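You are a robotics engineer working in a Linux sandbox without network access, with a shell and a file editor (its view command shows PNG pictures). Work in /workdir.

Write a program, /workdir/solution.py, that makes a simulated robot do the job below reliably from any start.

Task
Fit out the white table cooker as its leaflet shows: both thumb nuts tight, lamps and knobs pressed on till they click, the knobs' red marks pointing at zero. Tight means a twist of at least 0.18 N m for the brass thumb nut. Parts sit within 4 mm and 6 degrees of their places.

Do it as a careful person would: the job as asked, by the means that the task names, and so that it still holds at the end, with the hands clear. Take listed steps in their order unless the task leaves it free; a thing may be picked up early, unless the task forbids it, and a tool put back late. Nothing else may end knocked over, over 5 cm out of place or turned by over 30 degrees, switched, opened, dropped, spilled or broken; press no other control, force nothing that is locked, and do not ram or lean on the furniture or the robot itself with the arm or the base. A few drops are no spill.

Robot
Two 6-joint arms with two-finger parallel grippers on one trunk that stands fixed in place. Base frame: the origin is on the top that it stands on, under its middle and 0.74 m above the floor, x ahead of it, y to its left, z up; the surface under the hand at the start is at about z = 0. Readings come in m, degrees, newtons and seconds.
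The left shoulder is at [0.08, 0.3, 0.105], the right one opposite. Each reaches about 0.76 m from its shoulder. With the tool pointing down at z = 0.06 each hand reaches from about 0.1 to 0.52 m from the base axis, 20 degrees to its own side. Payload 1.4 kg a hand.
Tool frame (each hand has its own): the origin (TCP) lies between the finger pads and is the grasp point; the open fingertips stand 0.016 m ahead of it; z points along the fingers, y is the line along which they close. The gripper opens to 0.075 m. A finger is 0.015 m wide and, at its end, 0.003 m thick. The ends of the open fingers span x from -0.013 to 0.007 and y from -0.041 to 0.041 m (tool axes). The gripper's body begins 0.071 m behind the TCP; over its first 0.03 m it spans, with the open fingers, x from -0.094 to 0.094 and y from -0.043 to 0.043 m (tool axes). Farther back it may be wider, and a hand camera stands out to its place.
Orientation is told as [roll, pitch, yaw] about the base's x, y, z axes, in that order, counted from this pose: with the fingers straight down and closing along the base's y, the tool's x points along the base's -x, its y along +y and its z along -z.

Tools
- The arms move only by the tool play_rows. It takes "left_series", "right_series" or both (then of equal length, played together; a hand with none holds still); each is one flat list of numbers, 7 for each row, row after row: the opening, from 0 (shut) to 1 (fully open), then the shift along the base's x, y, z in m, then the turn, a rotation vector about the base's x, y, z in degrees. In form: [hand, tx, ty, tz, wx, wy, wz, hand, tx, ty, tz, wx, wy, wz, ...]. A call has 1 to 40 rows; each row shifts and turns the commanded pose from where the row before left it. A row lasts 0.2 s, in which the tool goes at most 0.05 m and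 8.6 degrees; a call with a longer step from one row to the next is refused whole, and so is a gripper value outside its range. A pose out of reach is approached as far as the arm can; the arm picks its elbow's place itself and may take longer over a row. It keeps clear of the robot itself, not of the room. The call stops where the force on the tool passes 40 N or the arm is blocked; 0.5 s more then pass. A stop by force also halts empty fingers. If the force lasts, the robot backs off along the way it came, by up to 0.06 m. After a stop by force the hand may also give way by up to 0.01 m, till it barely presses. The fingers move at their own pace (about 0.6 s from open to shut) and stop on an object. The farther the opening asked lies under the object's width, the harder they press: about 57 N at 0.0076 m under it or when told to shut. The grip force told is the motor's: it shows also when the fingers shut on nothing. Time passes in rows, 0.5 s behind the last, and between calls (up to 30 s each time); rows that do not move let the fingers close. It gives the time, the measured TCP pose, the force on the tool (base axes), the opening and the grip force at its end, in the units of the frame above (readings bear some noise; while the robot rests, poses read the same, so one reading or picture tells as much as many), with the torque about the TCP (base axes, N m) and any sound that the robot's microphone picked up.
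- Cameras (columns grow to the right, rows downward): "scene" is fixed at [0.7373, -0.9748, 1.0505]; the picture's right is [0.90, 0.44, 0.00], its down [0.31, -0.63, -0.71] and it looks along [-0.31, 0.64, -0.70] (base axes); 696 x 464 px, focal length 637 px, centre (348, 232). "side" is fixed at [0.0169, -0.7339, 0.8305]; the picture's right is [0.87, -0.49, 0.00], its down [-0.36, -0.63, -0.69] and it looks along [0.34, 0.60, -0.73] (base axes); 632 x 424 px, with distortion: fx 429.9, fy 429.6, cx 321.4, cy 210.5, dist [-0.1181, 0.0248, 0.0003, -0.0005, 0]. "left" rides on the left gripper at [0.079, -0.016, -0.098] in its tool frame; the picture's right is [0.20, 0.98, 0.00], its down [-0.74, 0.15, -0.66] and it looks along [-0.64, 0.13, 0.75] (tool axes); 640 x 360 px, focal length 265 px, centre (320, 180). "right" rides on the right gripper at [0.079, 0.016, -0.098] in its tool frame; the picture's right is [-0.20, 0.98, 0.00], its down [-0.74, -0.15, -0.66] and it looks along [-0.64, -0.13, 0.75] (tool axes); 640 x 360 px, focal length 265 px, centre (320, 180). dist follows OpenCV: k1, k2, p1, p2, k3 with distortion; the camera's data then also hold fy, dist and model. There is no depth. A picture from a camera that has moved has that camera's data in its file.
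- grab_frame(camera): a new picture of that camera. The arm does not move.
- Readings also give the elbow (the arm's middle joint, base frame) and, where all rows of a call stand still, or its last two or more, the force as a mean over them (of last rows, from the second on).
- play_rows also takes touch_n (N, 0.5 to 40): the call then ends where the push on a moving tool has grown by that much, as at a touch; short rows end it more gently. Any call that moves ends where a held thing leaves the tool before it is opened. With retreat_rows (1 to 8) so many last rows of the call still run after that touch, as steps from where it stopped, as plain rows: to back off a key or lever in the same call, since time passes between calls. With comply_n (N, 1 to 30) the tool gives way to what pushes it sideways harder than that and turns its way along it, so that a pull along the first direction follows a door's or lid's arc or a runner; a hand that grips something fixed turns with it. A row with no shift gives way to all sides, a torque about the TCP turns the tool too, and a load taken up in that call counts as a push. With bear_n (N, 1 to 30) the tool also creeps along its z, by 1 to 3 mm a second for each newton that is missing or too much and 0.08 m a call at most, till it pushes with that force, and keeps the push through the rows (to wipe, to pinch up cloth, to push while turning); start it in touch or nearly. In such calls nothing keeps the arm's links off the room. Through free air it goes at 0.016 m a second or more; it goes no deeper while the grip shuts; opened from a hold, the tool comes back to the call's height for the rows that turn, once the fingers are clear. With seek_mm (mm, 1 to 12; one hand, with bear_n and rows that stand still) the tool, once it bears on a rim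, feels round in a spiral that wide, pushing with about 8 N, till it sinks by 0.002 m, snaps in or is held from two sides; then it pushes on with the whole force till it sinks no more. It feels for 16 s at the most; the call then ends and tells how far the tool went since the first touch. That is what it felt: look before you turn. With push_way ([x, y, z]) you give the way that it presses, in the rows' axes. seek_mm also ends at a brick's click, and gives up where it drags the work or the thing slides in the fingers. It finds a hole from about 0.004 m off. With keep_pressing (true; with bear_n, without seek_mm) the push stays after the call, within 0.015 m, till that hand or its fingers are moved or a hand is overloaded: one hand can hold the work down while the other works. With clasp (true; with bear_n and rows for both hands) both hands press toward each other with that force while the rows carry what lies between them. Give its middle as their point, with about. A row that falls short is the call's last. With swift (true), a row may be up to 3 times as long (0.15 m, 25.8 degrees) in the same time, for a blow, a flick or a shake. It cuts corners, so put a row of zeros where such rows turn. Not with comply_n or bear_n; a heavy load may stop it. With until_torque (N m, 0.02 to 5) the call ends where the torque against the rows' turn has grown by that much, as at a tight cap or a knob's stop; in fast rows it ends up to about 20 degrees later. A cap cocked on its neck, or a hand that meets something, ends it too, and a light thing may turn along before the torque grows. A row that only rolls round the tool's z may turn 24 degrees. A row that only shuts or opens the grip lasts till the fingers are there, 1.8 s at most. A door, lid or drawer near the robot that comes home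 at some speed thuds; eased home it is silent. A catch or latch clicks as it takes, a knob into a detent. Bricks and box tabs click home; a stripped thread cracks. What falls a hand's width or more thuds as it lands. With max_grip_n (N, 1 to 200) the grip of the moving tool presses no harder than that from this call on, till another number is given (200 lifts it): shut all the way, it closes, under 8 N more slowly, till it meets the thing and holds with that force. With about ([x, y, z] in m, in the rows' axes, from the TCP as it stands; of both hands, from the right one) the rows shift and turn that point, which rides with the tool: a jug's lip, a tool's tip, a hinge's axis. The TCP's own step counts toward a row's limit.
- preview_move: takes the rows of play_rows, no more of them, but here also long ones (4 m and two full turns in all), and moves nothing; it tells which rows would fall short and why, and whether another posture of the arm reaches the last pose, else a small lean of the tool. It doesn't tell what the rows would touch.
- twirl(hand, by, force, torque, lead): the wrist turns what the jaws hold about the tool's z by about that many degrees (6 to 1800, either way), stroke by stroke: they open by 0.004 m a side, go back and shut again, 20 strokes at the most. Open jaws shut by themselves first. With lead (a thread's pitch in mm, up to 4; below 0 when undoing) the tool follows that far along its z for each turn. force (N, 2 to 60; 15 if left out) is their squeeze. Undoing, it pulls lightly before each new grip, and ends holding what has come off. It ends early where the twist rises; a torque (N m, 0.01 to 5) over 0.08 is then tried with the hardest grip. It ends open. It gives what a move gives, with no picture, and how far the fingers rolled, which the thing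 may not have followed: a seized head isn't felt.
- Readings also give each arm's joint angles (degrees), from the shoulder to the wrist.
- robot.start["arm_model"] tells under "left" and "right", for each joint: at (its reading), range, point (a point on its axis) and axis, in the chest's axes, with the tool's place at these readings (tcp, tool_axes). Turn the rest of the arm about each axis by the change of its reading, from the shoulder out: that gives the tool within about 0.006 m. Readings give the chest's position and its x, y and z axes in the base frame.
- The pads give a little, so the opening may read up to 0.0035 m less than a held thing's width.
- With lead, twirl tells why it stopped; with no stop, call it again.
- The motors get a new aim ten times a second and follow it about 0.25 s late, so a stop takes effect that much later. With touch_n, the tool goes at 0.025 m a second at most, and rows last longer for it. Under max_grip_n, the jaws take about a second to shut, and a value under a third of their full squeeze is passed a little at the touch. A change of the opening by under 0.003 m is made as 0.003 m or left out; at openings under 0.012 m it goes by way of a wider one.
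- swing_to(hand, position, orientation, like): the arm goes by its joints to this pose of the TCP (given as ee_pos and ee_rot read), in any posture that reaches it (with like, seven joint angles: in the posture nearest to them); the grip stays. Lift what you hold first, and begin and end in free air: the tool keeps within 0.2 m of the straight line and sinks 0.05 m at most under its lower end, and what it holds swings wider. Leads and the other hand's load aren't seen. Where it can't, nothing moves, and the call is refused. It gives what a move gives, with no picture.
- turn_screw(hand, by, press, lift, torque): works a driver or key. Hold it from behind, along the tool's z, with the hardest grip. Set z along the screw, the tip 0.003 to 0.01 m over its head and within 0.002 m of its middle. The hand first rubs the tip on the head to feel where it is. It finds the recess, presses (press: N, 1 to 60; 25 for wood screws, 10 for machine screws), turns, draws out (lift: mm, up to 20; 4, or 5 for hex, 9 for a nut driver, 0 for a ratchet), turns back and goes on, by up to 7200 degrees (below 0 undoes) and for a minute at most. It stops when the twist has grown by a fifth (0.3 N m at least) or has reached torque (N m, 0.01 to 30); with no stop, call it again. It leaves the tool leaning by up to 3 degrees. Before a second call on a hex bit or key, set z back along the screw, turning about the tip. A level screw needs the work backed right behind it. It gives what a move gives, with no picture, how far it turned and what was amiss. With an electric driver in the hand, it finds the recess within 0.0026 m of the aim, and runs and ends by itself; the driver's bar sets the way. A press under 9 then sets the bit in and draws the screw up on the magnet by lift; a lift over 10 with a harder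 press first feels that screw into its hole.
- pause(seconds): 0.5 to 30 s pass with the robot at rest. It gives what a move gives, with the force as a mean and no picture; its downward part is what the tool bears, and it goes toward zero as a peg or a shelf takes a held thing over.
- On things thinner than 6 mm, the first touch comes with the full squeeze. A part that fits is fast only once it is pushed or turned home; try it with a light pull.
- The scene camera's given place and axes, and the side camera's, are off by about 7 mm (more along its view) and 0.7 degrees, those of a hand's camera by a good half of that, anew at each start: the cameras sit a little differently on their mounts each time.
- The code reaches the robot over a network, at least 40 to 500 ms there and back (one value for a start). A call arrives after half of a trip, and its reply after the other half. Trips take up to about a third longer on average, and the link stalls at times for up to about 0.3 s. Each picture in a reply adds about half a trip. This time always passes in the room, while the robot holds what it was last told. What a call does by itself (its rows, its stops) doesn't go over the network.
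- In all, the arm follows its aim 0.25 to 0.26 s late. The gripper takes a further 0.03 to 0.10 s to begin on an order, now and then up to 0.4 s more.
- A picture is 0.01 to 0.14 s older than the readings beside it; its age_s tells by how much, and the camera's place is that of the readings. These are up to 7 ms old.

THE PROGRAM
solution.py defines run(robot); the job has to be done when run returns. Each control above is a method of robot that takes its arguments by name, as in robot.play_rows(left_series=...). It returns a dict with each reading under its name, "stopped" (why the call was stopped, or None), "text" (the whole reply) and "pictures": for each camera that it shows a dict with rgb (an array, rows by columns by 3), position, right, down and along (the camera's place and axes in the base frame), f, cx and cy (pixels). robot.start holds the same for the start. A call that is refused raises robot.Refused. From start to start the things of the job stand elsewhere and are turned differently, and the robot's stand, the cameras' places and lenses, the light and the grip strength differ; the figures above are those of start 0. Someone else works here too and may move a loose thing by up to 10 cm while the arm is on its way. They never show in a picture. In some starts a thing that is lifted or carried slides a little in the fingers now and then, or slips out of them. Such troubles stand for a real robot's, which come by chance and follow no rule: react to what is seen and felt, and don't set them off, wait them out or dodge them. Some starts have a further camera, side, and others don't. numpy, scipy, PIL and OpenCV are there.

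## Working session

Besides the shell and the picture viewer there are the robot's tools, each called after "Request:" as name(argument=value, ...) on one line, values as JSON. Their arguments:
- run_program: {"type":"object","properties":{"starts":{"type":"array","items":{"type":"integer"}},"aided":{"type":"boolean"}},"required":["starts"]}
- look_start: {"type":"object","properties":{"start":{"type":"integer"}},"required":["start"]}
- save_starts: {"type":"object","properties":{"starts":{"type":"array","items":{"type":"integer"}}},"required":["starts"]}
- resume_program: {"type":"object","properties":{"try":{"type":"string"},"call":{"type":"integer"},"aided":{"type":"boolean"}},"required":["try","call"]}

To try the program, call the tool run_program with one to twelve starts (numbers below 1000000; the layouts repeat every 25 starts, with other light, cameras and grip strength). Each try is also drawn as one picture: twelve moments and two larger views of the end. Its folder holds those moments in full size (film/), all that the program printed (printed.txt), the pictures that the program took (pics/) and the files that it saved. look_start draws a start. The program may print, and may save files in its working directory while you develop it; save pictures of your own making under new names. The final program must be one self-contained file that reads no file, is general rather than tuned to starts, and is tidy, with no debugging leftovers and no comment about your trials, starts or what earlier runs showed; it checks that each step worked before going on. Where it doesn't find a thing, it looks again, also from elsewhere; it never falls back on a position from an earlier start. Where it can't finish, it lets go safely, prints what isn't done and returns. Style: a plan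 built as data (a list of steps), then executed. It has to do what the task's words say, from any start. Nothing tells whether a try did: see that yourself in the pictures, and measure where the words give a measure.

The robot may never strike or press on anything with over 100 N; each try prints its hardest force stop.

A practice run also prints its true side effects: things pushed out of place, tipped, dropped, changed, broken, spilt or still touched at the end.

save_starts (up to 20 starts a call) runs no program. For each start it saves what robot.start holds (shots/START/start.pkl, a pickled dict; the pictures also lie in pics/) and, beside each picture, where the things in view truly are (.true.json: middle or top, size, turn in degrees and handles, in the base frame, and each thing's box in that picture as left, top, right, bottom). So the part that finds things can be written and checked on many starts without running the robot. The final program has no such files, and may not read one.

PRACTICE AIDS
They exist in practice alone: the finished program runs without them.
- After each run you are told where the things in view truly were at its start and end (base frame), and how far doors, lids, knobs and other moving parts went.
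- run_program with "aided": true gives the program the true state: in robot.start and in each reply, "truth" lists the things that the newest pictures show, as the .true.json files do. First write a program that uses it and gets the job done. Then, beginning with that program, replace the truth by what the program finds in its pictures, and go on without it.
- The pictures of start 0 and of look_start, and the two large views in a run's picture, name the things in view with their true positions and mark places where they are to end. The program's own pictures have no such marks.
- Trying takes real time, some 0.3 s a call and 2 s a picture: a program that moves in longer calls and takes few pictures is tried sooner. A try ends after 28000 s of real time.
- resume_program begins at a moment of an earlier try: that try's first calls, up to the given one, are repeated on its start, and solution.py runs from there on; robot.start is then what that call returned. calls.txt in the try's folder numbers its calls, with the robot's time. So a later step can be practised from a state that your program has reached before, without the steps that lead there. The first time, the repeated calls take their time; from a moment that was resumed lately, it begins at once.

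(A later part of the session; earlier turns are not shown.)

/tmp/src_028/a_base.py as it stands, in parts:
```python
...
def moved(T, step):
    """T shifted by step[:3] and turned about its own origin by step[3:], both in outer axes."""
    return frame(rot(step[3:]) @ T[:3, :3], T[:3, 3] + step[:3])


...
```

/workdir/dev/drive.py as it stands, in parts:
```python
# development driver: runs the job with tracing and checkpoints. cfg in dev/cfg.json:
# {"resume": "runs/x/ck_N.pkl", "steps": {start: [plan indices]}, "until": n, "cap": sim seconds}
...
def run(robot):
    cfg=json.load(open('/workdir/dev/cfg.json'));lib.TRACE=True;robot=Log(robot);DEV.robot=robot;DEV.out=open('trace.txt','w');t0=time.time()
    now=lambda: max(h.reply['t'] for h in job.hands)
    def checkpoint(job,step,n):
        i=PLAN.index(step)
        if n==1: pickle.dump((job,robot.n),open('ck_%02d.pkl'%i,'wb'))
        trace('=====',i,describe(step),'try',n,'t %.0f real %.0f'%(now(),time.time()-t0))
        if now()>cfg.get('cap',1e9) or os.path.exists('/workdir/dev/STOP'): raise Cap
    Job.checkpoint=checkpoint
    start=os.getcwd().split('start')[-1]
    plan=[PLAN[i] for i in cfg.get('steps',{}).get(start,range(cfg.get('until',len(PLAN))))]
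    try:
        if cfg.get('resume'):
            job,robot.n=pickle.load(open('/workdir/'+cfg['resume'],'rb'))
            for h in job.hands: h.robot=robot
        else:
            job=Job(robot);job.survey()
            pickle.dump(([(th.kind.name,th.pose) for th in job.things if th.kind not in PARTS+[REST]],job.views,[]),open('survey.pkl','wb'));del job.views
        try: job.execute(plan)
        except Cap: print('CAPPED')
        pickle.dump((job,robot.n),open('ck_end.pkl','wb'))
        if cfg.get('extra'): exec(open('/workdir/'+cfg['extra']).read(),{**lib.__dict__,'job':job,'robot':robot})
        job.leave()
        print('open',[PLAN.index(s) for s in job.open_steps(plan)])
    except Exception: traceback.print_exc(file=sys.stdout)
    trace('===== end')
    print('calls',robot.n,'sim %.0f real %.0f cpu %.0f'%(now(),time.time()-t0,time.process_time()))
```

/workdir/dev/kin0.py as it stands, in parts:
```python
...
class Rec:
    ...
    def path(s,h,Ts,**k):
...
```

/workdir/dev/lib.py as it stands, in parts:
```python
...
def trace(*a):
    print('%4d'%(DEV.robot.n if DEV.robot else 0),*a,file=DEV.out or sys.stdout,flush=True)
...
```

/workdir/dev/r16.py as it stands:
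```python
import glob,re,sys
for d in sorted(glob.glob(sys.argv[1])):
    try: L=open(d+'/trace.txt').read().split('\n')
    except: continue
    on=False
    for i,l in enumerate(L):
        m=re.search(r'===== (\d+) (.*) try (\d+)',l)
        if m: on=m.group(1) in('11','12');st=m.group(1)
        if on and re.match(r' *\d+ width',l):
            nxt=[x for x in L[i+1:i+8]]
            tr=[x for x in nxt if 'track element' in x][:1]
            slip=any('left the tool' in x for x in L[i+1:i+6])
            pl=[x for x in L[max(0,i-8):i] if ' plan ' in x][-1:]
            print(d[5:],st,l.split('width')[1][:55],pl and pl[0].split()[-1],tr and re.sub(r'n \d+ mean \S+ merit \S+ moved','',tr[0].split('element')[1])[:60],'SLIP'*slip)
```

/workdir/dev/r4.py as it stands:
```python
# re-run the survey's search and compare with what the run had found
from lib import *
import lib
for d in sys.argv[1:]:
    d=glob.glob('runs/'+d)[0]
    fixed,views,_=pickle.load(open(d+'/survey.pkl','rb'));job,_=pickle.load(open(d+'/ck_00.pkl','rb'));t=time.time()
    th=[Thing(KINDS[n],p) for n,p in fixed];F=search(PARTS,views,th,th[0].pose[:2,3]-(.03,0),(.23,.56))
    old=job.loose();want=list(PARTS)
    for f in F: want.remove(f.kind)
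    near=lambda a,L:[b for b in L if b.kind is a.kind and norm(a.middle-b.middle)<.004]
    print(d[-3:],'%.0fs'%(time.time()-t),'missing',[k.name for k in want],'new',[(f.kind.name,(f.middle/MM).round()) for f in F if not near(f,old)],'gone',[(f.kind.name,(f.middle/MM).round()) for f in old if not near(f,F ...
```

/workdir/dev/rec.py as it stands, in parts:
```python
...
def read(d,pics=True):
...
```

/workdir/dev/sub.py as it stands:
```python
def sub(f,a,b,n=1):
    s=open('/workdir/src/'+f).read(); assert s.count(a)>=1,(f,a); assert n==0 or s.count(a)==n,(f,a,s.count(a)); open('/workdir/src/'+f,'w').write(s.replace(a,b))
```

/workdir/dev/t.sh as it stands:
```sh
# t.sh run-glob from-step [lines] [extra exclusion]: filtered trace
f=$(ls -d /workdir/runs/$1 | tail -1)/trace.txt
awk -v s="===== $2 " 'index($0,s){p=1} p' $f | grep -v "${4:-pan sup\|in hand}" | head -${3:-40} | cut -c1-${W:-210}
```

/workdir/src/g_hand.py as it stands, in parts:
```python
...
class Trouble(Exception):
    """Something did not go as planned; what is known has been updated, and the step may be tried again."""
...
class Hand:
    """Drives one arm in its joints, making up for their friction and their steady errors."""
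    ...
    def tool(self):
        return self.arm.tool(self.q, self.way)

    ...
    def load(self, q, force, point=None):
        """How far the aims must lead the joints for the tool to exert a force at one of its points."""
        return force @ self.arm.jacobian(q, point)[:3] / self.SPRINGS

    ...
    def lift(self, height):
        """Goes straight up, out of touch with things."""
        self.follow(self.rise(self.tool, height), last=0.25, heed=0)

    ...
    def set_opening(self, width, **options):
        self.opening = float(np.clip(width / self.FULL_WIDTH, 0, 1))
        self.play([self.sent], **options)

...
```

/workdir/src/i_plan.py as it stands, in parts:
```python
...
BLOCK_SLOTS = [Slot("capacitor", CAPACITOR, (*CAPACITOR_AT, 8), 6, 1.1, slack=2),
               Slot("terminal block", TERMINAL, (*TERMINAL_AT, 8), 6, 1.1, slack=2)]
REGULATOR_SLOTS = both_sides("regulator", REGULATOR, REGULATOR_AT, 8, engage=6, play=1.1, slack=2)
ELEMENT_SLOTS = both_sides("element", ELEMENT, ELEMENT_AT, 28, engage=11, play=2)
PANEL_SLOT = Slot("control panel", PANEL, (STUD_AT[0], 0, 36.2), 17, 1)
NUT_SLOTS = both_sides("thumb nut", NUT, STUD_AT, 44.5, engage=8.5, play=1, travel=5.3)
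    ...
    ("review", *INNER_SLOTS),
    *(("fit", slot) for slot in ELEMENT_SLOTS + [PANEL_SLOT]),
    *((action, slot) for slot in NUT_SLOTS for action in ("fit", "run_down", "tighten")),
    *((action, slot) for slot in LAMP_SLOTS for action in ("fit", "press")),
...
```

```bash
cd /workdir; awk '$1>=524 && $1<=590' runs/028_start142/trace.txt | grep "track\|plan" | cut -c1-150; echo; awk '$1>=565 && $1<=590' runs/024_start117/trace.txt | grep "track\|plan\|grip off" | cut -c1-150;  awk '$1>=950 && $1<=970' runs/024_start117/trace.txt | grep "track\|plan\|grip off" | cut -c1-150
```

```text
 524 track thumb nut sup 0.74/0.73 n 41 mean 2.4 merit 0.96 moved [0.2 0.8 0.5 | -0.8 0.2 0.4] #154
 529 track thumb nut sup 0.73/0.74 n 78 mean 2.4 merit 0.98 moved [-0.6 -1.0 0.0 | 0.0 -0.0 -1.3] #155
 529 plan thumb nut ['1.53 right', '0.28 left'] tilt 0
 532 track thumb nut sup 0.85/0.84 n 82 mean 3.7 merit 1.20 moved [1.0 2.9 0.0 | 0.0 0.0 0.1] #156
 537 plan thumb nut ['-9.00 right', '0.15 left', '0.80 left'] tilt 0
 542 track thumb nut sup 0.86/0.87 n 82 mean 3.1 merit 1.18 moved [0.3 0.9 0.0 | -0.0 0.0 1.1] #157
 546 track thumb nut sup 0.75/0.76 n 50 mean 1.1 merit 0.87 moved [0.3 0.2 0.0 | -0.0 0.9 0.8] #158
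 551 track thumb nut sup 0.79/0.80 n 89 mean 3.1 merit 1.11 moved [1.0 1.9 -0.0 | -0.0 -0.0 0.4] #159
 551 plan thumb nut ['1.36 right', '0.28 left'] tilt 7
 554 track thumb nut sup 0.79/0.82 n 81 mean 4.2 merit 1.23 moved [-0.0 1.3 0.1 | -0.0 -0.0 3.1] #160
 560 plan thumb nut ['0.98 right', '0.03 left'] tilt 0
 562 track thumb nut sup 0.74/0.72 n 80 mean 2.2 merit 0.95 moved [1.1 -0.7 0.1 | -0.0 -0.0 -0.8] #161
 568 plan thumb nut ['0.82 right', '0.03 left'] tilt 7
 570 track thumb nut sup 0.69/0.69 n 81 mean 4.4 merit 1.13 moved [0.3 -0.3 0.1 | -0.0 -0.0 -0.5] #162
 576 plan thumb nut ['1.00 right', '0.03 left'] tilt 0
 578 track thumb nut sup 0.75/0.73 n 85 mean 2.1 merit 0.96 moved [0.0 -0.4 0.1 | 0.0 -0.0 0.7] #163
 583 plan thumb nut ['0.77 right', '0.03 left'] tilt 22
 587 track thumb nut sup 0.14/0.61 n 84 mean 3.2 merit 0.86 moved [-5.8 5.1 0.2 | 0.0 0.1 0.9] #164

 566 track thumb nut sup 0.79/0.79 n 46 mean 2.9 merit 1.06 moved [0.1 1.7 -0.0 | -1.1 -0.1 -0.4] #137
 571 track thumb nut sup 0.84/0.84 n 87 mean 3.7 merit 1.20 moved [-0.6 3.1 -0.1 | 0.0 0.0 -0.6] #138
 571 plan thumb nut ['1.38 right', '0.28 left'] tilt 8
 574 track thumb nut sup 0.70/0.71 n 81 mean 3.9 merit 1.09 moved [2.5 -0.5 0.1 | -0.0 -0.0 2.0] #139
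 575 grip off [0.8 0.5 -6.8 | -0.3 0.0 0.3]
 577 grip off [2.0 2.0 -6.9 | -1.2 0.1 0.0]
 579 grip off [2.6 1.1 -6.0 | -0.8 0.4 -0.2]
 580 plan thumb nut ['-9.00 right', '0.15 left', '-0.10 left'] tilt 45
 583 track thumb nut sup 0.91/0.91 n 103 mean 2.0 merit 1.11 moved [-0.1 0.2 0.0 | -0.0 0.1 0.4] #140
 584 grip off [-1.0 0.7 -0.1 | 0.0 -0.1 -0.2]
 587 track thumb nut sup 0.83/0.77 n 55 mean 1.6 merit 0.99 moved [0.6 0.0 0.3 | 0.8 0.5 -0.4] #141
 952 track knob sup 0.76/0.76 n 122 mean 3.8 merit 1.13 moved [-2.6 -0.6 -0.1 | 0.1 0.1 -0.6] #207
 952 plan knob ['1.28 right', '0.96 left'] tilt 0
 955 track knob sup 0.77/0.77 n 120 mean 4.2 merit 1.19 moved [0.9 0.2 0.1 | 0.0 0.0 0.6] #208
 956 grip off [0.3 0.3 -7.3 | -0.0 0.2 0.2]
 958 grip off [0.6 3.1 -8.2 | -0.3 0.2 0.0]
 960 grip off [-0.3 0.7 -7.4 | 0.1 -0.3 -0.1]
 961 plan knob ['0.98 right', '0.71 left'] tilt 7
 963 track knob sup 0.81/0.81 n 129 mean 4.1 merit 1.22 moved [0.1 0.1 0.1 | 0.0 -0.0 -0.5] #209
 964 grip off [-0.5 0.0 -0.7 | 0.2 -0.1 -0.1]
 967 track knob sup 0.97/0.95 n 85 mean 1.0 merit 1.06 moved [0.6 -0.1 0.9 | 0.2 -0.4 0.0] #210
 969 track knob sup 0.96/0.96 n 85 mean 1.1 merit 1.07 moved [0.7 -0.0 0.8 | 0.2 -0.4 0.1] #211
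```

```bash
cd /workdir; export OMP_NUM_THREADS=1; python3 - <<'E'
import sys;sys.path.insert(0,'dev')
from sub import sub
sub('i_plan.py','''    *(("fit", slot) for slot in ELEMENT_SLOTS + [PANEL_SLOT]),
''','''    *(("fit", slot) for slot in ELEMENT_SLOTS),
    ("review", *BLOCK_SLOTS, *REGULATOR_SLOTS, *ELEMENT_SLOTS),
    ("fit", PANEL_SLOT),
''')
s=open('dev/drive.py').read()
s=s.replace("    start=os.getcwd()","""    if os.getcwd().split('start')[-1] in cfg.get('drop',{}):
        todo=list(cfg['drop'][os.getcwd().split('start')[-1]]);orig=Hand.travel
        def travel(h,goal,terrain,*a,**k):
            hit=[x for x in todo if h.held and h.held.kind.name==x[0]]
            if not hit: return orig(h,goal,terrain,*a,**k)
            todo.remove(hit[0]);orig(h,moved(h.tool,gap(goal,h.tool)*hit[0][1]),terrain,*a,**k)
            h.set_opening(h.width+8*MM);h.lift(.03);h.opening=0.;trace('TEST DROP',h.tool[:3,3]);raise Trouble('test drop')
        Hand.travel=travel
    start=os.getcwd()""")
open('dev/drive.py','w').write(s)
import json
S=[0,1,2,3,4,5,8,9,11,12,13,14]
json.dump({"cap":1800,"steps":{str(k):S for k in (1,3,5,8,11,27)},
 "drop":{"1":[["element",.45],["control panel",.5]],"3":[["element",.7],["control panel",.9]],"5":[["element",.95],["control panel",.25]],"8":[["element",.3],["element",.8]],"11":[["element",.6],["control panel",.7]]}},open('dev/cfg.json','w'))
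E
(python3 dev/r4.py 028_start131 028_start132 028_start133 028_start134 028_start135 > /tmp/a.txt 2>&1 & python3 dev/r4.py 028_start136 028_start137 028_start138 028_start142 028_start146 > /tmp/b.txt 2>&1; wait); cat /tmp/a.txt /tmp/b.txt; cat solution.py; ls dev/STOP
```

```text
131 28s missing [] new [] gone []
132 29s missing [] new [] gone []
133 29s missing [] new [] gone []
134 32s missing ['orange lamp'] new [('support spring', array([ 381., -454.,   18.]))] gone [('support spring', array([ 385., -453.,   15.])), ('orange lamp', array([259., 473.,  14.]))]
135 30s missing [] new [('energy regulator', array([501., 410.,  28.]))] gone [('energy regulator', array([502., 406.,  27.]))]
136 29s missing [] new [] gone []
137 27s missing [] new [] gone []
138 24s missing [] new [] gone []
142 29s missing [] new [] gone []
146 28s missing [] new [] gone []
import sys
sys.path.insert(0,'/workdir/dev')
from drive import run
ls: cannot access 'dev/STOP': No such file or directory
```

```bash
cd /workdir; python3 - <<'E'
import json
c=json.load(open('dev/cfg.json'));del c['steps'];c['until']=15;c['cap']=2000;json.dump(c,open('dev/cfg.json','w'));print(c)
E
```

```text
{'cap': 2000, 'drop': {'1': [['element', 0.45], ['control panel', 0.5]], '3': [['element', 0.7], ['control panel', 0.9]], '5': [['element', 0.95], ['control panel', 0.25]], '8': [['element', 0.3], ['element', 0.8]], '11': [['element', 0.6], ['control panel', 0.7]]}, 'until': 15}
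```

Request:
run_program(starts=[1,3,5,8,11,131])

```text
start 1: the program ran to its end; ended at 1267 s after 663 calls; force stops 0; side effects: none; picture: runs/030_start1/film.png
truly, at the start (base frame, m): table cooker pan middle [0.346, 0.056, 0.027], turned 90.0 degrees; support spring middle [0.398, -0.417, 0.007], turned 174.0 degrees; support spring middle [0.355, -0.347, 0.018], turned -158.0 degrees; support spring middle [0.431, -0.298, 0.018], turned 26.0 degrees; cooker element middle [0.229, -0.295, 0.023], turned 180.0 degrees; energy regulator middle [0.462, 0.465, 0.032], turned -52.0 degrees; support spring middle [0.493, -0.343, 0.007], turned 88.0 degrees; support spring middle [0.357, -0.202, 0.018], turned -101.0 degrees; support spring middle [0.358, -0.29, 0.018], turned 177.0 degrees; cooker element middle [0.229, 0.38, 0.023], turned 180.0 degrees; energy regulator middle [0.454, 0.401, 0.032], turned -170.0 degrees; porcelain terminal block middle [0.456, 0.304, 0.018], turned 90.0 degrees; suppressor capacitor middle [0.275, 0.513, 0.008], turned -2.0 degrees; control panel middle [0.14, 0.016, 0.026], turned 86.0 degrees; brass thumb nut middle [0.406, 0.304, 0.015], turned 150.0 degrees; control knob middle [0.381, 0.404, 0.017], turned 90.0 degrees
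truly, at the end (base frame, m): table cooker pan middle [0.346, 0.056, 0.027], turned 90.0 degrees; support spring middle [0.383, -0.043, 0.018], turned -50.0 degrees; support spring middle [0.307, 0.002, 0.018], turned 22.0 degrees; support spring middle [0.385, 0.154, 0.018], turned 156.0 degrees; cooker element middle [0.32, 0.155, 0.043], turned -178.0 degrees; energy regulator middle [0.451, 0.154, 0.032], turned 90.0 degrees; support spring middle [0.306, -0.088, 0.018], turned -46.0 degrees; support spring middle [0.307, 0.199, 0.018], turned -15.0 degrees; support spring middle [0.305, 0.108, 0.018], turned 157.0 degrees; cooker element middle [0.32, -0.042, 0.043], turned 180.0 degrees; energy regulator middle [0.452, -0.043, 0.032], turned 90.0 degrees; porcelain terminal block middle [0.233, 0.056, 0.018], turned -91.0 degrees; suppressor capacitor middle [0.411, 0.056, 0.019], turned -90.0 degrees; control panel middle [0.452, 0.057, 0.038], turned 90.0 degrees; brass thumb nut middle [0.406, 0.304, 0.015], turned 149.0 degrees; control knob middle [0.381, 0.404, 0.017], turned 90.0 degrees
fit right element: test drop
the element has slipped out of the right hand
fit left element: the part does not go into its place
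fit control panel: test drop
the control panel has slipped out of the left hand
open []
calls 663 sim 1267 real 2076 cpu 107

start 3: the program ran to its end; ended at 2079 s after 1161 calls; force stops 0; side effects: none; picture: runs/030_start3/film.png
truly, at the start (base frame, m): table cooker pan middle [0.333, 0.004, 0.027], turned 90.0 degrees; support spring middle [0.311, -0.455, 0.01], turned -78.0 degrees; support spring middle [0.212, -0.455, 0.01], turned -12.0 degrees; support spring middle [0.425, -0.33, 0.018], turned -44.0 degrees; cooker element middle [0.229, -0.345, 0.023], turned 180.0 degrees; energy regulator middle [0.449, 0.402, 0.032], turned 90.0 degrees; support spring middle [0.408, -0.442, 0.018], turned -12.0 degrees; support spring middle [0.361, -0.306, 0.018], turned 96.0 degrees; support spring middle [0.353, -0.463, 0.007], turned 2.0 degrees; cooker element middle [0.229, 0.33, 0.023], turned 180.0 degrees; energy regulator middle [0.449, 0.328, 0.032], turned 90.0 degrees; porcelain terminal block middle [0.456, 0.254, 0.018], turned 90.0 degrees; suppressor capacitor middle [0.407, 0.248, 0.019], turned 90.0 degrees; control panel middle [0.134, -0.002, 0.026], turned 90.0 degrees; brass thumb nut middle [0.359, 0.244, 0.015], turned -90.0 degrees; control knob middle [0.381, 0.354, 0.017], turned 90.0 degrees
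truly, at the end (base frame, m): table cooker pan middle [0.333, 0.004, 0.027], turned 90.0 degrees; cooker element middle [0.308, -0.094, 0.043], turned -180.0 degrees; energy regulator middle [0.439, 0.103, 0.032], turned 91.0 degrees; cooker element middle [0.306, 0.101, 0.043], turned 179.0 degrees; energy regulator middle [0.44, -0.094, 0.032], turned 90.0 degrees; porcelain terminal block middle [0.221, 0.004, 0.018], turned -90.0 degrees; suppressor capacitor middle [0.399, 0.005, 0.019], turned 90.0 degrees; control panel middle [0.409, 0.006, 0.052], turned 90.0 degrees; brass thumb nut middle [0.359, 0.244, 0.015], turned -90.0 degrees; control knob middle [0.381, 0.354, 0.017], turned 90.0 degrees; orange pilot lamp middle [0.484, -0.296, 0.014], turned 146.0 degrees; brass thumb nut middle [0.395, 0.298, 0.015], turned -17.0 degrees; control knob middle [0.357, 0.439, 0.015], turned 71.0 degrees; red pilot lamp middle [0.431, -0.238, 0.014], turned -140.0 degrees; spring peg board middle [0.301, -0.345, 0.014], turned 90.0 degrees; cooker parts board middle [0.301, 0.33, 0.004], turned 90.0 degrees
fit right element: test drop
the element has slipped out of the right hand
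fit right element: the part does not go into its place
fit right element: the fingers do not get down round the element
fit control panel: test drop
the control panel has slipped out of the right hand
fit control panel: no control panel is to be found
fit control panel: no control panel is to be found
fit control panel: no control panel is to be found
fit control panel: no control panel is to be found
fit control panel: the control panel was not where it had been
fit control panel: the control panel was not where it had been
fit control panel: the control panel was not where it had been
CAPPED
open [14]
calls 1161 sim 2079 real 3215 cpu 180

start 5: the program ran to its end; ended at 1252 s after 657 calls; force stops 0; side effects: none; picture: runs/030_start5/film.png
truly, at the start (base frame, m): table cooker pan middle [0.326, -0.01, 0.027], turned 90.0 degrees; support spring middle [0.378, -0.338, 0.018], turned 31.0 degrees; support spring middle [0.369, -0.454, 0.01], turned -36.0 degrees; support spring middle [0.447, -0.323, 0.018], turned -90.0 degrees; cooker element middle [0.229, -0.345, 0.023], turned 180.0 degrees; energy regulator middle [0.483, 0.373, 0.03], turned 150.0 degrees; support spring middle [0.454, -0.455, 0.01], turned -154.0 degrees; support spring middle [0.371, -0.394, 0.018], turned 140.0 degrees; support spring middle [0.468, -0.382, 0.018], turned 40.0 degrees; cooker element middle [0.229, 0.33, 0.023], turned 180.0 degrees; energy regulator middle [0.472, 0.316, 0.032], turned -171.0 degrees; porcelain terminal block middle [0.456, 0.254, 0.018], turned 90.0 degrees; suppressor capacitor middle [0.407, 0.248, 0.019], turned 90.0 degrees; control panel middle [0.131, -0.01, 0.026], turned 90.0 degrees; brass thumb nut middle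 [0.359, 0.244, 0.015], turned -90.0 degrees; control knob middle [0.37, 0.348, 0.017], turned -159.0 degrees
truly, at the end (base frame, m): table cooker pan middle [0.326, -0.01, 0.027], turned 90.0 degrees; support spring middle [0.286, 0.133, 0.018], turned -20.0 degrees; support spring middle [0.285, -0.154, 0.018], turned 69.0 degrees; support spring middle [0.285, 0.043, 0.018], turned -39.0 degrees; cooker element middle [0.3, -0.11, 0.043], turned 180.0 degrees; energy regulator middle [0.432, 0.088, 0.032], turned 90.0 degrees; support spring middle [0.364, -0.107, 0.018], turned 36.0 degrees; support spring middle [0.287, -0.062, 0.018], turned 78.0 degrees; support spring middle [0.364, 0.087, 0.018], turned 142.0 degrees; cooker element middle [0.298, 0.088, 0.043], turned 178.0 degrees; energy regulator middle [0.432, -0.107, 0.032], turned 90.0 degrees; porcelain terminal block middle [0.213, -0.009, 0.018], turned -90.0 degrees; suppressor capacitor middle [0.392, -0.011, 0.019], turned 90.0 degrees; control panel middle [0.172, -0.011, 0.024], turned 90.0 degrees; brass thumb nut middle [0.359, 0.244, 0.015], turned -90.0 degrees; control knob middle [0.37, 0.348, 0.017], turned -159.0 degrees
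fit capacitor: the capacitor was not where it had been
fit right regulator: the part does not go into its place
fit right element: test drop
the element has slipped out of the right hand
fit control panel: test drop
the control panel has slipped out of the right hand
fit control panel: there is no room to take the control panel
fit control panel: there is no room to take the control panel
fit control panel: there is no room to take the control panel
fit control panel: there is no room to take the control panel
fit control panel: there is no room to take the control panel
fit control panel: there is no room to take the control panel
fit control panel: there is no room to take the control panel
fit control panel: there is no room to take the control panel
fit control panel: there is no room to take the control panel
fit control panel: there is no room to take the control panel
fit control panel: there is no room to take the control panel
open [14]
calls 657 sim 1252 real 1952 cpu 132

start 8: the program ran to its end; ended at 1117 s after 629 calls; force stops 0; side effects: none; picture: runs/030_start8/film.png
truly, at the start (base frame, m): table cooker pan middle [0.337, -0.011, 0.027], turned 90.0 degrees; support spring middle [0.413, -0.419, 0.018], turned -40.0 degrees; support spring middle [0.475, -0.371, 0.018], turned 129.0 degrees; support spring middle [0.349, -0.247, 0.018], turned 43.0 degrees; cooker element middle [0.229, -0.345, 0.023], turned 180.0 degrees; energy regulator middle [0.491, 0.432, 0.029], turned -153.0 degrees; support spring middle [0.449, -0.464, 0.007], turned -8.0 degrees; support spring middle [0.254, -0.224, 0.007], turned -178.0 degrees; support spring middle [0.336, -0.455, 0.01], turned -47.0 degrees; cooker element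 middle [0.229, 0.33, 0.023], turned -180.0 degrees; energy regulator middle [0.419, 0.278, 0.032], turned 43.0 degrees; porcelain terminal block middle [0.5, 0.237, 0.011], turned 82.0 degrees; suppressor capacitor middle [0.463, 0.381, 0.019], turned -17.0 degrees; control panel middle [0.133, -0.027, 0.026], turned 95.0 degrees; brass thumb nut middle [0.359, 0.244, 0.015], turned -90.0 degrees; control knob middle [0.388, 0.365, 0.017], turned 125.0 degrees
truly, at the end (base frame, m): table cooker pan middle [0.337, -0.011, 0.027], turned 90.0 degrees; support spring middle [0.374, 0.087, 0.018], turned -124.0 degrees; support spring middle [0.296, 0.042, 0.018], turned 114.0 degrees; support spring middle [0.296, 0.133, 0.018], turned -7.0 degrees; cooker element middle [0.311, 0.088, 0.043], turned 179.0 degrees; energy regulator middle [0.442, 0.087, 0.032], turned 90.0 degrees; support spring middle [0.374, -0.108, 0.018], turned -108.0 degrees; support spring middle [0.296, -0.154, 0.018], turned 113.0 degrees; support spring middle [0.296, -0.063, 0.018], turned 13.0 degrees; cooker element middle [0.311, -0.108, 0.043], turned -180.0 degrees; energy regulator middle [0.442, -0.109, 0.032], turned 90.0 degrees; porcelain terminal block middle [0.224, -0.011, 0.018], turned -90.0 degrees; suppressor capacitor middle [0.402, -0.01, 0.019], turned -90.0 degrees; control panel middle [0.443, -0.01, 0.038], turned 90.0 degrees; brass thumb nut middle [0.359, 0.244, 0.015], turned -90.0 degrees; control knob middle [0.388, 0.365, 0.017], turned 125.0 degrees
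fit terminal block: the fingers do not get down round the terminal block
fit terminal block: the part does not go into its place
fit right regulator: the energy regulator was not where it had been
fit right element: test drop
the element has slipped out of the right hand
fit right element: test drop
the element has slipped out of the left hand
open []
calls 629 sim 1117 real 1756 cpu 107

start 11: the program ran to its end; ended at 960 s after 554 calls; force stops 0; side effects: none; picture: runs/030_start11/film.png
truly, at the start (base frame, m): table cooker pan middle [0.34, -0.013, 0.027], turned 91.0 degrees; support spring middle [0.393, -0.334, 0.018], turned 59.0 degrees; support spring middle [0.376, -0.444, 0.018], turned 90.0 degrees; support spring middle [0.444, -0.228, 0.007], turned -1.0 degrees; cooker element middle [0.229, -0.345, 0.023], turned 180.0 degrees; energy regulator middle [0.449, 0.402, 0.032], turned 90.0 degrees; support spring middle [0.471, -0.355, 0.018], turned -148.0 degrees; support spring middle [0.392, -0.248, 0.018], turned -13.0 degrees; support spring middle [0.355, -0.39, 0.018], turned 165.0 degrees; cooker element middle [0.229, 0.33, 0.023], turned 180.0 degrees; energy regulator middle [0.449, 0.328, 0.032], turned 90.0 degrees; porcelain terminal block middle [0.484, 0.235, 0.016], turned -136.0 degrees; suppressor capacitor middle [0.407, 0.248, 0.019], turned 90.0 degrees; control panel middle [0.14, 0.014, 0.026], turned 91.0 degrees; brass thumb nut middle [0.352, 0.212, 0.012], turned -7.0 degrees; control knob middle [0.381, 0.354, 0.017], turned 90.0 degrees
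truly, at the end (base frame, m): table cooker pan middle [0.34, -0.013, 0.027], turned 91.0 degrees; support spring middle [0.298, 0.039, 0.018], turned 109.0 degrees; support spring middle [0.301, -0.157, 0.018], turned -64.0 degrees; support spring middle [0.38, -0.11, 0.018], turned 83.0 degrees; cooker element middle [0.314, -0.11, 0.043], turned -179.0 degrees; energy regulator middle [0.445, 0.087, 0.032], turned 91.0 degrees; support spring middle [0.376, 0.086, 0.018], turned 99.0 degrees; support spring middle [0.297, 0.129, 0.018], turned -136.0 degrees; support spring middle [0.3, -0.067, 0.018], turned -53.0 degrees; cooker element middle [0.311, 0.086, 0.043], turned 179.0 degrees; energy regulator middle [0.446, -0.109, 0.032], turned 91.0 degrees; porcelain terminal block middle [0.227, -0.015, 0.018], turned 91.0 degrees; suppressor capacitor middle [0.405, -0.012, 0.019], turned -89.0 degrees; control panel middle [0.446, -0.011, 0.038], turned 91.0 degrees; brass thumb nut middle [0.352, 0.212, 0.012], turned -7.0 degrees; control knob middle [0.381, 0.354, 0.017], turned 90.0 degrees
fit spring 6: the support spring lay otherwise than it had seemed
fit capacitor: the capacitor was not where it had been
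  r = _umath_linalg.det(a, signature=signature)
fit right regulator: SVD did not converge
fit right element: test drop
the element has slipped out of the right hand
fit control panel: test drop
the control panel has slipped out of the right hand
fit control panel: the fingers do not get down round the control panel
open []
calls 554 sim 960 real 1619 cpu 94

start 131: the program ran to its end; ended at 895 s after 486 calls; force stops 1, the hardest at 40 N; side effects: none; picture: runs/030_start131/film.png
truly, at the start (base frame, m): table cooker pan middle [0.326, -0.007, 0.027], turned 90.0 degrees; support spring middle [0.499, -0.394, 0.007], turned 91.0 degrees; support spring middle [0.438, -0.467, 0.007], turned -172.0 degrees; support spring middle [0.356, -0.375, 0.018], turned -102.0 degrees; cooker element middle [0.229, -0.345, 0.023], turned 180.0 degrees; energy regulator middle [0.486, 0.447, 0.028], turned 66.0 degrees; support spring middle [0.471, -0.468, 0.007], turned 174.0 degrees; support spring middle [0.437, -0.382, 0.018], turned -140.0 degrees; support spring middle [0.39, -0.467, 0.007], turned -174.0 degrees; cooker element middle [0.229, 0.33, 0.023], turned 180.0 degrees; energy regulator middle [0.439, 0.358, 0.032], turned 161.0 degrees; porcelain terminal block middle [0.456, 0.254, 0.018], turned 90.0 degrees; suppressor capacitor middle [0.407, 0.248, 0.019], turned 90.0 degrees; control panel middle [0.131, -0.01, 0.026], turned 90.0 degrees; brass thumb nut middle [0.359, 0.244, 0.015], turned -90.0 degrees; control knob middle [0.381, 0.354, 0.017], turned 90.0 degrees
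truly, at the end (base frame, m): table cooker pan middle [0.326, -0.007, 0.027], turned 90.0 degrees; support spring middle [0.364, 0.091, 0.018], turned 101.0 degrees; support spring middle [0.287, -0.151, 0.018], turned -158.0 degrees; cooker element middle [0.299, -0.106, 0.043], turned 180.0 degrees; energy regulator middle [0.432, 0.09, 0.032], turned 90.0 degrees; support spring middle [0.364, -0.105, 0.018], turned -67.0 degrees; support spring middle [0.286, -0.061, 0.018], turned -8.0 degrees; cooker element middle [0.3, 0.09, 0.043], turned 178.0 degrees; energy regulator middle [0.433, -0.106, 0.032], turned 90.0 degrees; porcelain terminal block middle [0.214, -0.007, 0.018], turned -90.0 degrees; suppressor capacitor middle [0.393, -0.007, 0.019], turned 90.0 degrees; control panel middle [0.432, -0.008, 0.038], turned 90.0 degrees; brass thumb nut middle [0.359, 0.244, 0.015], turned -90.0 degrees; control knob middle [0.381, 0.354, 0.017], turned 90.0 degrees; orange pilot lamp middle [0.402, -0.238, 0.014], turned 18.0 degrees; brass thumb nut middle [0.359, 0.298, 0.015], turned -90.0 degrees
fit left regulator: the fingers do not get down round the energy regulator
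open []
calls 486 sim 895 real 1456 cpu 99
```

```bash
cd /workdir; export OMP_NUM_THREADS=1; python3 dev/r16.py 'runs/030_start*'; W=170 sh dev/t.sh 030_start1 12 90 'pan sup\|marks'; grep -A14 "SVD" runs/030_start11/trace.txt | cut -c1-160
```

```text
030_start1 11  12.8 of 14.0 force 54 [-1.0 -0.0 -1.8 | 0.2 -0.2 0.4] 0  sup 0.74/0.43  [0.6 -0.0 0.0 | 0.1 -0.5 -0.2] #102 
030_start1 11  12.8 of 14.0 force 54 [-0.6 0.1 -0.8 | 0.1 0.0 -0.1] 0  sup 0.69/0.41  [0.6 0.0 -0.0 | 0.2 -0.0 -0.2] #110 
030_start1 12  14.7 of 14.0 force 54 [-1.6 0.6 -2.1 | -0.4 -0.3 0.5] 19  sup 0.58/0.37  [-0.3 0.0 -1.0 | -0.5 -1.5 -1.1] #120 
030_start1 12  13.4 of 14.0 force 54 [-0.0 0.8 -2.3 | -0.3 0.2 -0.2] 7  sup 0.75/0.49  [-0.2 -0.6 0.6 | -0.0 0.0 0.5] #146 
030_start11 11  13.0 of 14.0 force 52 [-1.5 0.8 -2.4 | -0.2 -0.2 -0.0] 0  sup 0.63/0.40  [0.1 -0.5 0.2 | -0.5 -0.1 0.1] #109 
030_start11 11  13.0 of 14.0 force 52 [0.3 -0.2 -2.3 | -0.1 0.1 0.2] 7  sup 0.77/0.76  [0.0 -0.2 -0.3 | -0.3 0.2 0.0] #120 
030_start11 12  13.0 of 14.0 force 52 [1.6 -1.1 -1.4 | -0.4 0.2 -0.4] 0  sup 0.51/0.42  [-0.1 -1.5 -0.2 | -1.1 -0.3 -0.6] #125 
030_start131 11  12.9 of 14.0 force 55 [-0.8 0.1 -2.5 | -0.3 -0.0 -0.2] 0  sup 0.67/0.45  [0.0 -0.5 0.4 | -0.3 -0.0 -0.2] #111 
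030_start131 12  12.9 of 14.0 force 55 [0.5 -0.2 -2.0 | 0.3 0.2 -0.3] 0  sup 0.59/0.46  [-0.0 0.1 0.1 | -0.5 0.4 1.1] #117 
030_start3 11  12.9 of 14.0 force 57 [-0.6 1.0 -2.6 | -0.2 0.2 0.0] 0  sup 0.71/0.35  [-0.2 0.5 -0.4 | -0.2 -0.1 0.0] #89 
030_start3 11  13.3 of 14.0 force 57 [1.5 -0.5 0.9 | 0.3 0.2 0.2] 0  sup 0.20/0.29  [2.1 -1.1 -6.8 | -3.0 -3.3 -0.6] #100 
030_start3 11  12.9 of 14.0 force 56 [-0.0 0.4 -2.3 | -0.3 -0.1 -0.2] 0  sup 0.71/0.37  [0.2 -0.2 -0.3 | -0.3 -0.3 -0.1] #125 
030_start3 12  13.7 of 14.0 force 57 [1.7 0.0 -2.2 | -0.0 0.2 -0.5] 0  sup 0.63/0.51  [-0.0 0.2 -0.5 | -0.3 -0.3 0.3] #130 
030_start5 11  12.9 of 14.0 force 51 [-0.4 0.2 -2.1 | 0.1 0.0 -0.1] 0  sup 0.70/0.59  [-0.2 -0.1 0.3 | -0.4 -0.0 -0.1] #109 
030_start5 11  12.9 of 14.0 force 51 [0.3 0.5 -1.5 | -0.6 -0.2 -1.2] 2  sup 0.66/0.65  [-0.2 0.5 -0.8 | -0.4 -0.1 1.2] #117 
030_start5 12  12.9 of 14.0 force 51 [0.9 1.4 -2.3 | -0.1 0.2 0.5] 0  sup 0.61/0.47  [0.1 -0.1 0.1 | -0.2 0.6 1.9] #122 
030_start8 11  12.9 of 14.0 force 51 [1.0 0.7 -2.2 | -0.2 0.0 -0.4] 0  sup 0.67/0.57  [-0.0 -0.3 0.2 | -0.4 -0.0 0.5] #137 
030_start8 11  12.9 of 14.0 force 51 [-0.6 0.7 -2.4 | 0.1 -0.5 0.1] 0  sup 0.68/0.28  [-1.1 -0.4 1.2 | -0.0 -0.7 0.7] #145 
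030_start8 11  12.9 of 14.0 force 51 [-1.3 1.1 -1.4 | -0.2 -0.5 0.2] 0  sup 0.69/0.46  [0.2 -0.1 -0.9 | 0.2 -0.4 -0.4] #153 
030_start8 12  12.9 of 14.0 force 51 [0.2 -0.1 -1.4 | -0.2 0.1 0.4] 8  sup 0.73/0.38  [0.6 -0.2 -1.3 | 0.0 -0.8 -0.4] #161 
 440 ===== 12 fit left element try 1 t 866 real 1463
 447 inspect element (np.float64(0.36), '[-1.1 -21.3 -1.0 | -0.8 4.6 -3.7]', array([-0.045,  0.197,  0.979])) ['#116', '#117', '#118']
 447 plan element ['1.42 right', '-9.00 left'] tilt 19
 449 track element sup 0.45/0.40 n 204 mean 4.0 merit 0.83 moved [-0.1 0.8 0.0 | -0.3 -0.4 0.4] #119
 450 grip off [-0.5 0.0 -2.0 | -0.3 0.5 0.3]
 452 grip off [-1.2 -0.4 -1.7 | 0.0 -0.2 0.5]
 453 width 14.7 of 14.0 force 54 [-1.6 0.6 -2.1 | -0.4 -0.3 0.5]
 455 track element sup 0.58/0.37 n 149 mean 2.8 merit 0.83 moved [-0.3 0.0 -1.0 | -0.5 -1.5 -1.1] #120
 455 in hand 1 [0.5 -0.1 0.9 | 0.9 -1.6 0.5]
 455 goal quality 1.4
 457 track element sup 0.55/0.55 n 160 mean 2.5 merit 0.79 moved [-0.4 -0.2 -0.9 | -0.3 -1.7 0.8] #121
 457 in hand 1 [0.6 -0.1 0.8 | 0.4 -1.6 -1.0]
 461 dab 0 hover [-2.5  3.1  6.8] aim [0. 0.] landed [-0.8  0.5 -1.4] [-0.4 -0.7  0.1] [-2.4, -2.8, -1.8]
 462 track element sup 0.56/0.37 n 170 mean 2.0 merit 0.74 moved [-0.9 0.1 -0.3 | 0.1 -1.3 -0.2] #122
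 462 in hand 1 [0.9 0.2 0.1 | 0.2 -1.3 0.2]
 462 seen [-0.8 -1.1 10.3 | 0.1 -0.3 -1.2] high 10.8 early 0 
 465 dab 1 hover [-0.8  0.2 12. ] aim [0.5 0.5] landed [ 0.9 -0.1  1.2] [ 0.4 -1.2  0. ] [0.2, -0.3, -0.6]
 468 dab 2 hover [ 1.3  0.3 11.4] aim [-0.5   1.25] landed [-0.2  0.3  0.5] [ 0.6 -0.7 -0.1] [0.2, 0.2, -2.2]
 469 track element sup 0.56/0.17 n 166 mean 2.2 merit 0.76 moved [-1.0 0.1 -0.2 | 0.2 -1.3 -0.2] #123
 469 in hand 1 [1.0 0.3 -0.0 | 0.1 -1.3 0.1]
 469 seen [-0.3 0.4 11.4 | 0.6 -0.6 -0.0] high 12.6 early 0 
 472 dab 3 hover [-1.1  1.  10.7] aim [0.25 1.75] landed [-1.2  0.1 -0.5] [ 0.3 -0.5 -0.1] [-1.7, -2.7, -2.4]
 475 dab 4 hover [-0.8  0.8 12.8] aim [1.75 0.75] landed [ 1.4  0.2 -0.2] [ 0.  -0.9 -0.1] [0.0, -1.2, -1.9]
 476 track element sup 0.55/0.28 n 166 mean 2.1 merit 0.75 moved [-1.0 0.0 -0.3 | 0.1 -1.1 -0.0] #124
 476 in hand 1 [1.0 0.2 0.0 | 0.1 -1.1 -0.0]
 476 seen [1.5 -0.3 10.8 | -0.0 -0.8 -0.0] high 11.9 early 0 
 479 dab 5 hover [ 2.8  0.9 14.8] aim [-0.25  2.25] landed [ 0.5  2.5 -0.3] [ 0.5 -0.1 -0.2] [-0.6, -0.2, -2.5]
 483 dab 6 hover [ 2.   3.1 12.9] aim [-2.   1.5] landed [-2.9  2.3 -3.2] [0.3 1.  0. ] [-1.7, -1.0, -1.2]
 485 track element sup 0.54/0.32 n 178 mean 2.0 merit 0.72 moved [-0.9 0.3 -0.2 | 0.5 -0.9 -0.0] #125
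 485 in hand 1 [0.8 0.5 -0.0 | -0.3 -1.0 0.1]
 485 seen [-1.8 3.1 8.1 | 1.3 0.6 0.0] high 10.1 early 0 
 488 dab 7 hover [ 1.9 -0.9  7.5] aim [ 0.5  -1.25] landed [ 1.3 -0.9 -2. ] [-0.2  0.1 -0.1] [0.8, -0.3, 0.3]
 491 dab 8 hover [ 2.8  0.5 13.1] aim [-0.75 -1.75] landed [-1.6 -1.8 -3.6] [-0.4  1.  -0.1] [-0.4, -1.9, -3.0]
 493 track element sup 0.54/0.33 n 178 mean 2.3 merit 0.76 moved [-1.4 0.3 0.1 | 0.6 -0.4 0.6] #126
 493 in hand 1 [1.2 0.5 -0.4 | -0.7 -0.5 -0.4]
 493 seen [-2.6 -1.3 8.1 | 0.9 0.6 0.5] high 9.7 early 0 
 497 dab 9 hover [1.5 1.  5.9] aim [ 1.25 -1.25] landed [ 2.   0.4 -1.2] [-0.1 -0.4  0.3] [-1.6, -3.5, -1.7]
 501 dab 10 hover [2.5 0.9 9.2] aim [ 0.5 -2. ] landed [ 0.2 -2.5 -2.2] [-0.7  0.3  0.1] [-0.7, -2.1, -0.8]
 502 track element sup 0.54/0.29 n 179 mean 1.9 merit 0.72 moved [-1.4 0.4 0.1 | 0.7 -0.3 0.7] #127
 502 in hand 1 [1.3 0.6 -0.4 | -0.8 -0.4 -0.6]
 502 seen [-1.1 -2.4 7.6 | -0.8 0.6 0.3] high 9.0 early 0 
 505 dab 11 hover [1.9 2.  7.3] aim [ 2.   -0.75] landed [ 1.3  0.2 -2.7] [-0.6  0.   0.2] [0.4, -1.2, -0.9]
 508 dab 12 hover [ 1.5  2.1 13.5] aim [ 1.75 -1.75] landed [ 1.5 -2.3 -1. ] [-1.1 -0.5  0.1] [-0.7, -0.6, -3.6]
 509 track element sup 0.55/0.54 n 168 mean 2.0 merit 0.73 moved [-1.5 0.3 0.1 | 0.6 -0.2 0.8] #128
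 509 in hand 1 [1.3 0.6 -0.5 | -0.8 -0.3 -0.6]
 509 seen [3.0 -3.9 10.3 | -1.2 -0.4 -0.1] high 12.1 early 0 
 513 dab 13 hover [3.6 2.2 5.9] aim [1.75 2.  ] landed [ 1.5  2.7 -2.8] [0.  0.5 0.4] [-0.2, -0.1, -0.4]
 515 dab 14 hover [2.1 1.2 8. ] aim [-2.5   0.25] landed [-1.6 -0.9 -3.3] [-0.4  1.1  0.1] [-0.3, -1.4, -3.9]
 517 track element sup 0.55/0.21 n 176 mean 2.3 merit 0.77 moved [-1.5 0.4 0.3 | 0.8 -0.2 0.6] #129
 517 in hand 1 [1.3 0.6 -0.6 | -0.9 -0.4 -0.4]
 517 seen [-3.1 0.7 8.4 | 0.8 0.1 0.2] high 9.5 early 0 
 520 dab 15 hover [-0.6  1.5 12.3] aim [-0.5  -1.75] landed [-0.8 -2.4 -2.6] [-0.6  0.   0.1] [0.1, -0.6, -1.6]
 523 dab 16 hover [4.2 1.2 8.6] aim [3.   1.75] landed [ 2.4  1.5 -0.9] [0.1 0.3 0.1] [0.2, 1.5, -2.2]
 524 track element sup 0.55/0.34 n 168 mean 2.0 merit 0.75 moved [-1.8 0.3 0.5 | 0.7 0.1 0.8] #130
 524 in hand 1 [1.5 0.6 -0.9 | -0.9 0.0 -0.6]
 524 seen [1.9 1.1 9.7 | 0.1 0.8 0.2] high 11.2 early 0 
 527 dab 17 hover [1.7 0.9 9.2] aim [3.5 1. ] landed [4.  1.1 3.6] [ 0.8 -0.5  0.1] [1.1, -0.1, -2.5]
 530 dab 18 hover [ 3.5  0.6 11.4] aim [0.25 0.75] landed [ 0.4 -0.6  0.3] [0.7 0.2 0.1] [0.1, 0.1, -2.9]
 531 track element sup 0.54/0.54 n 160 mean 2.3 merit 0.76 moved [-1.8 0.3 0.4 | 0.7 0.1 0.5] #131
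 531 in hand 1 [1.6 0.6 -0.8 | -0.8 0.0 -0.3]
 531 seen [1.0 -1.1 11.2 | 0.7 0.2 -0.3] high 12.2 early 0 
 533 dab 19 hover [1.  1.6 9.7] aim [-1.25  2.  ] landed [-0.2  1.7 -0.2] [ 0.3 -0.1  0.1] [0.3, -1.0, -2.4]
 537 dab 20 hover [-0.3  1.6  9.7] aim [-3.75  0.25] landed [-3.5 -0.3 -2.7] [ 0.5  0.8 -0.2] [-1.4, -2.9, -2.4]
 538 track element sup 0.54/0.54 n 179 mean 2.1 merit 0.74 moved [-1.7 0.4 0.5 | 0.8 0.1 1.2] #132
 538 in hand 1 [1.5 0.7 -0.9 | -1.1 -0.1 -1.0]
 538 seen [-5.0 1.2 8.3 | 0.7 0.6 0.8] high 9.6 early 0 
 540 dab 21 hover [0.2 1.2 8.1] aim [ 2.5  -1.25] landed [ 1.9 -0.7 -1.4] [-0.4 -0.7  0.3] [-1.1, -2.6, -2.4]
 543 dab 22 hover [ 2.3 -0.  10.6] aim [ 1. -3.] landed [ 0.8 -2.2  0.2] [-0.4 -0.5  0.1] [-0.1, -0.2, -2.5]
 544 track element sup 0.54/0.34 n 164 mean 2.1 merit 0.75 moved [-1.9 0.3 0.5 | 0.7 0.3 1.0] #133
 544 in hand 1 [1.6 0.6 -1.0 | -1.0 0.1 -0.8]
 544 seen [1.5 -3.1 11.1 | -0.5 -0.2 -0.2] high 11.9 early 0 
 546 dab 23 hover [5.3 3.1 7.2] aim [2.25 3.  ] landed [ 2.6  3.1 -1.2] [ 0.4  0.6 -0. ] [0.4, 0.1, -2.4]
 549 dab 24 hover [3.  3.2 5.9] aim [0.5 1. ] landed [ 0.1  0.5 -1.6] [ 0.2  1.  -0.1] [-0.5, -0.7, -2.8]
 550 track element sup 0.55/0.36 n 169 mean 2.2 merit 0.76 moved [-1.8 0.4 0.5 | 0.8 0.2 0.9] #134
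 550 in hand 1 [1.5 0.6 -0.9 | -1.0 0.0 -0.6]
 550 seen [-1.0 1.8 9.2 | 0.2 0.9 -0.0] high 10.9 early 0 
 553 dab 25 hover [1.2 0.9 6.5] aim [ 3.25 -1.  ] landed [ 4.1 -0.  -1.3] [-0.3 -0.6  0.1] [-1.3, -2.2, -2.4]
 556 dab 26 hover [4.6 0.2 8.8] aim [ 1.75 -3.  ] landed [ 3.3 -2.9 -0. ] [-0.5 -0.3  0. ] [0.2, 0.4, -2.1]
 557 track element sup 0.54/0.34 n 164 mean 1.9 merit 0.72 moved [-2.0 0.3 0.5 | 0.7 0.3 0.9] #135
 557 in hand 1 [1.7 0.6 -1.0 | -1.0 0.2 -0.7]
 557 seen [4.2 -3.8 11.3 | -0.5 -0.2 0.0] high 12.1 early 0 
 560 dab 27 hover [ 1.9 -5.1  6. ] aim [-1.5 -3.5] landed [-0.9 -3.2 -2.9] [0.6 0.9 0.1] [-0.5, -2.7, -2.7]
 562 dab 28 hover [ 4.3  2.4 11.2] aim [2.75 1.25] landed [ 2.5  0.3 -4.1] [-0.2  0.9  0. ] [0.6, -0.2, -1.7]
 564 track element sup 0.53/0.23 n 176 mean 2.1 merit 0.73 moved [-2.2 0.3 0.6 | 0.8 1.1 0.6] #136
 564 in hand 1 [1.9 0.7 -1.2 | -1.1 0.9 -0.4]
 564 seen [1.4 0.8 7.8 | 0.7 0.9 -0.4] high 9.7 early 0 
 567 dab 29 hover [-2.4 -0.9  9. ] aim [-3.25 -2.25] landed [-2.  -2.2 -0. ] [ 0.2 -0.4 -0. ] [0.4, 0.0, -1.2]
 570 dab 30 hover [-1.2 -1.8 11.2] aim [ 0.5 -4.5] landed [-0.1 -4.7  1.2] [-0.  -1.2  0. ] [0.1, -0.1, -1.4]
 571 track element sup 0.55/0.46 n 162 mean 2.1 merit 0.74 moved [-2.3 0.4 0.5 | 0.8 1.1 0.7] #137
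 571 in hand 1 [2.0 0.7 -1.1 | -1.1 1.0 -0.4]
 280 TROUBLE SVD did not converge Traceback (most recent call last):
  File "/workdir/src/k_job.py", line 197, in execute
    getattr(self, action)(*slots)
    ~~~~~~~~~~~~~~~~~~~~~^^^^^^^^
  File "/workdir/src/k_job.py", line 259, in fit
    if not self.feel_in(hand, slot, early):
           ~~~~~~~~~~~~^^^^^^^^^^^^^^^^^^^
  File "/workdir/src/k_job.py", line 286, in feel_in
    hand.poise(tool, tip, 8 * MM)
    ~~~~~~~~~~^^^^^^^^^^^^^^^^^^^
  File "/workdir/src/g_hand.py", line 281, in poise
    self.follow([*up, *self.line(top, poised)])
                       ~~~~~~~~~^^^^^^^^^^^^^
  File "/workdir/src/g_hand.py", line 176, in line
    step = gap(end, start)
--
    raise LinAlgError("SVD did not converge")
numpy.linalg.LinAlgError: SVD did not converge

 280 ===== 8 fit right regulator try 2 t 506 real 800
 281 goal quality -9.0
 281 stopover [np.float64(1.0), np.float64(3.0)] [ 0.35  -0.147  0.008]
 286 track energy regulator sup 0.88/0.86 n 227 mean 0.4 merit 0.91 moved [-0.7 -1.8 0.2 | 0.1 -0.0 -0.2] #71
 286 marks energy regulator own 1323/228 best 1323/228
 286 plan energy regulator ['1.75 right', '1.20 left'] tilt 0
 289 track energy regulator sup 0.75/0.75 n 223 mean 1.1 merit 0.84 moved [-1.6 1.1 -0.1 | 0.2 0.2 0.4] #72
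 289 marks energy regulator own 1671/303 best 1671/303
 290 grip off [0.3 -0.2 0.5 | -0.1 -0.0 0.1]
 291 width 33.8 of 34.0 force 31 [0.0 0.6 1.5 | -0.2 0.1 0.1]
 293 track energy regulator sup 0.71/0.56 n 163 mean 1.5 merit 0.86 moved [0.5 -0.3 0.0 | 0.6 -0.2 0.0] #73
 293 in hand 1 [0.5 -0.2 -0.0 | 0.6 -0.3 -0.0]
 293 goal quality 1.5
```

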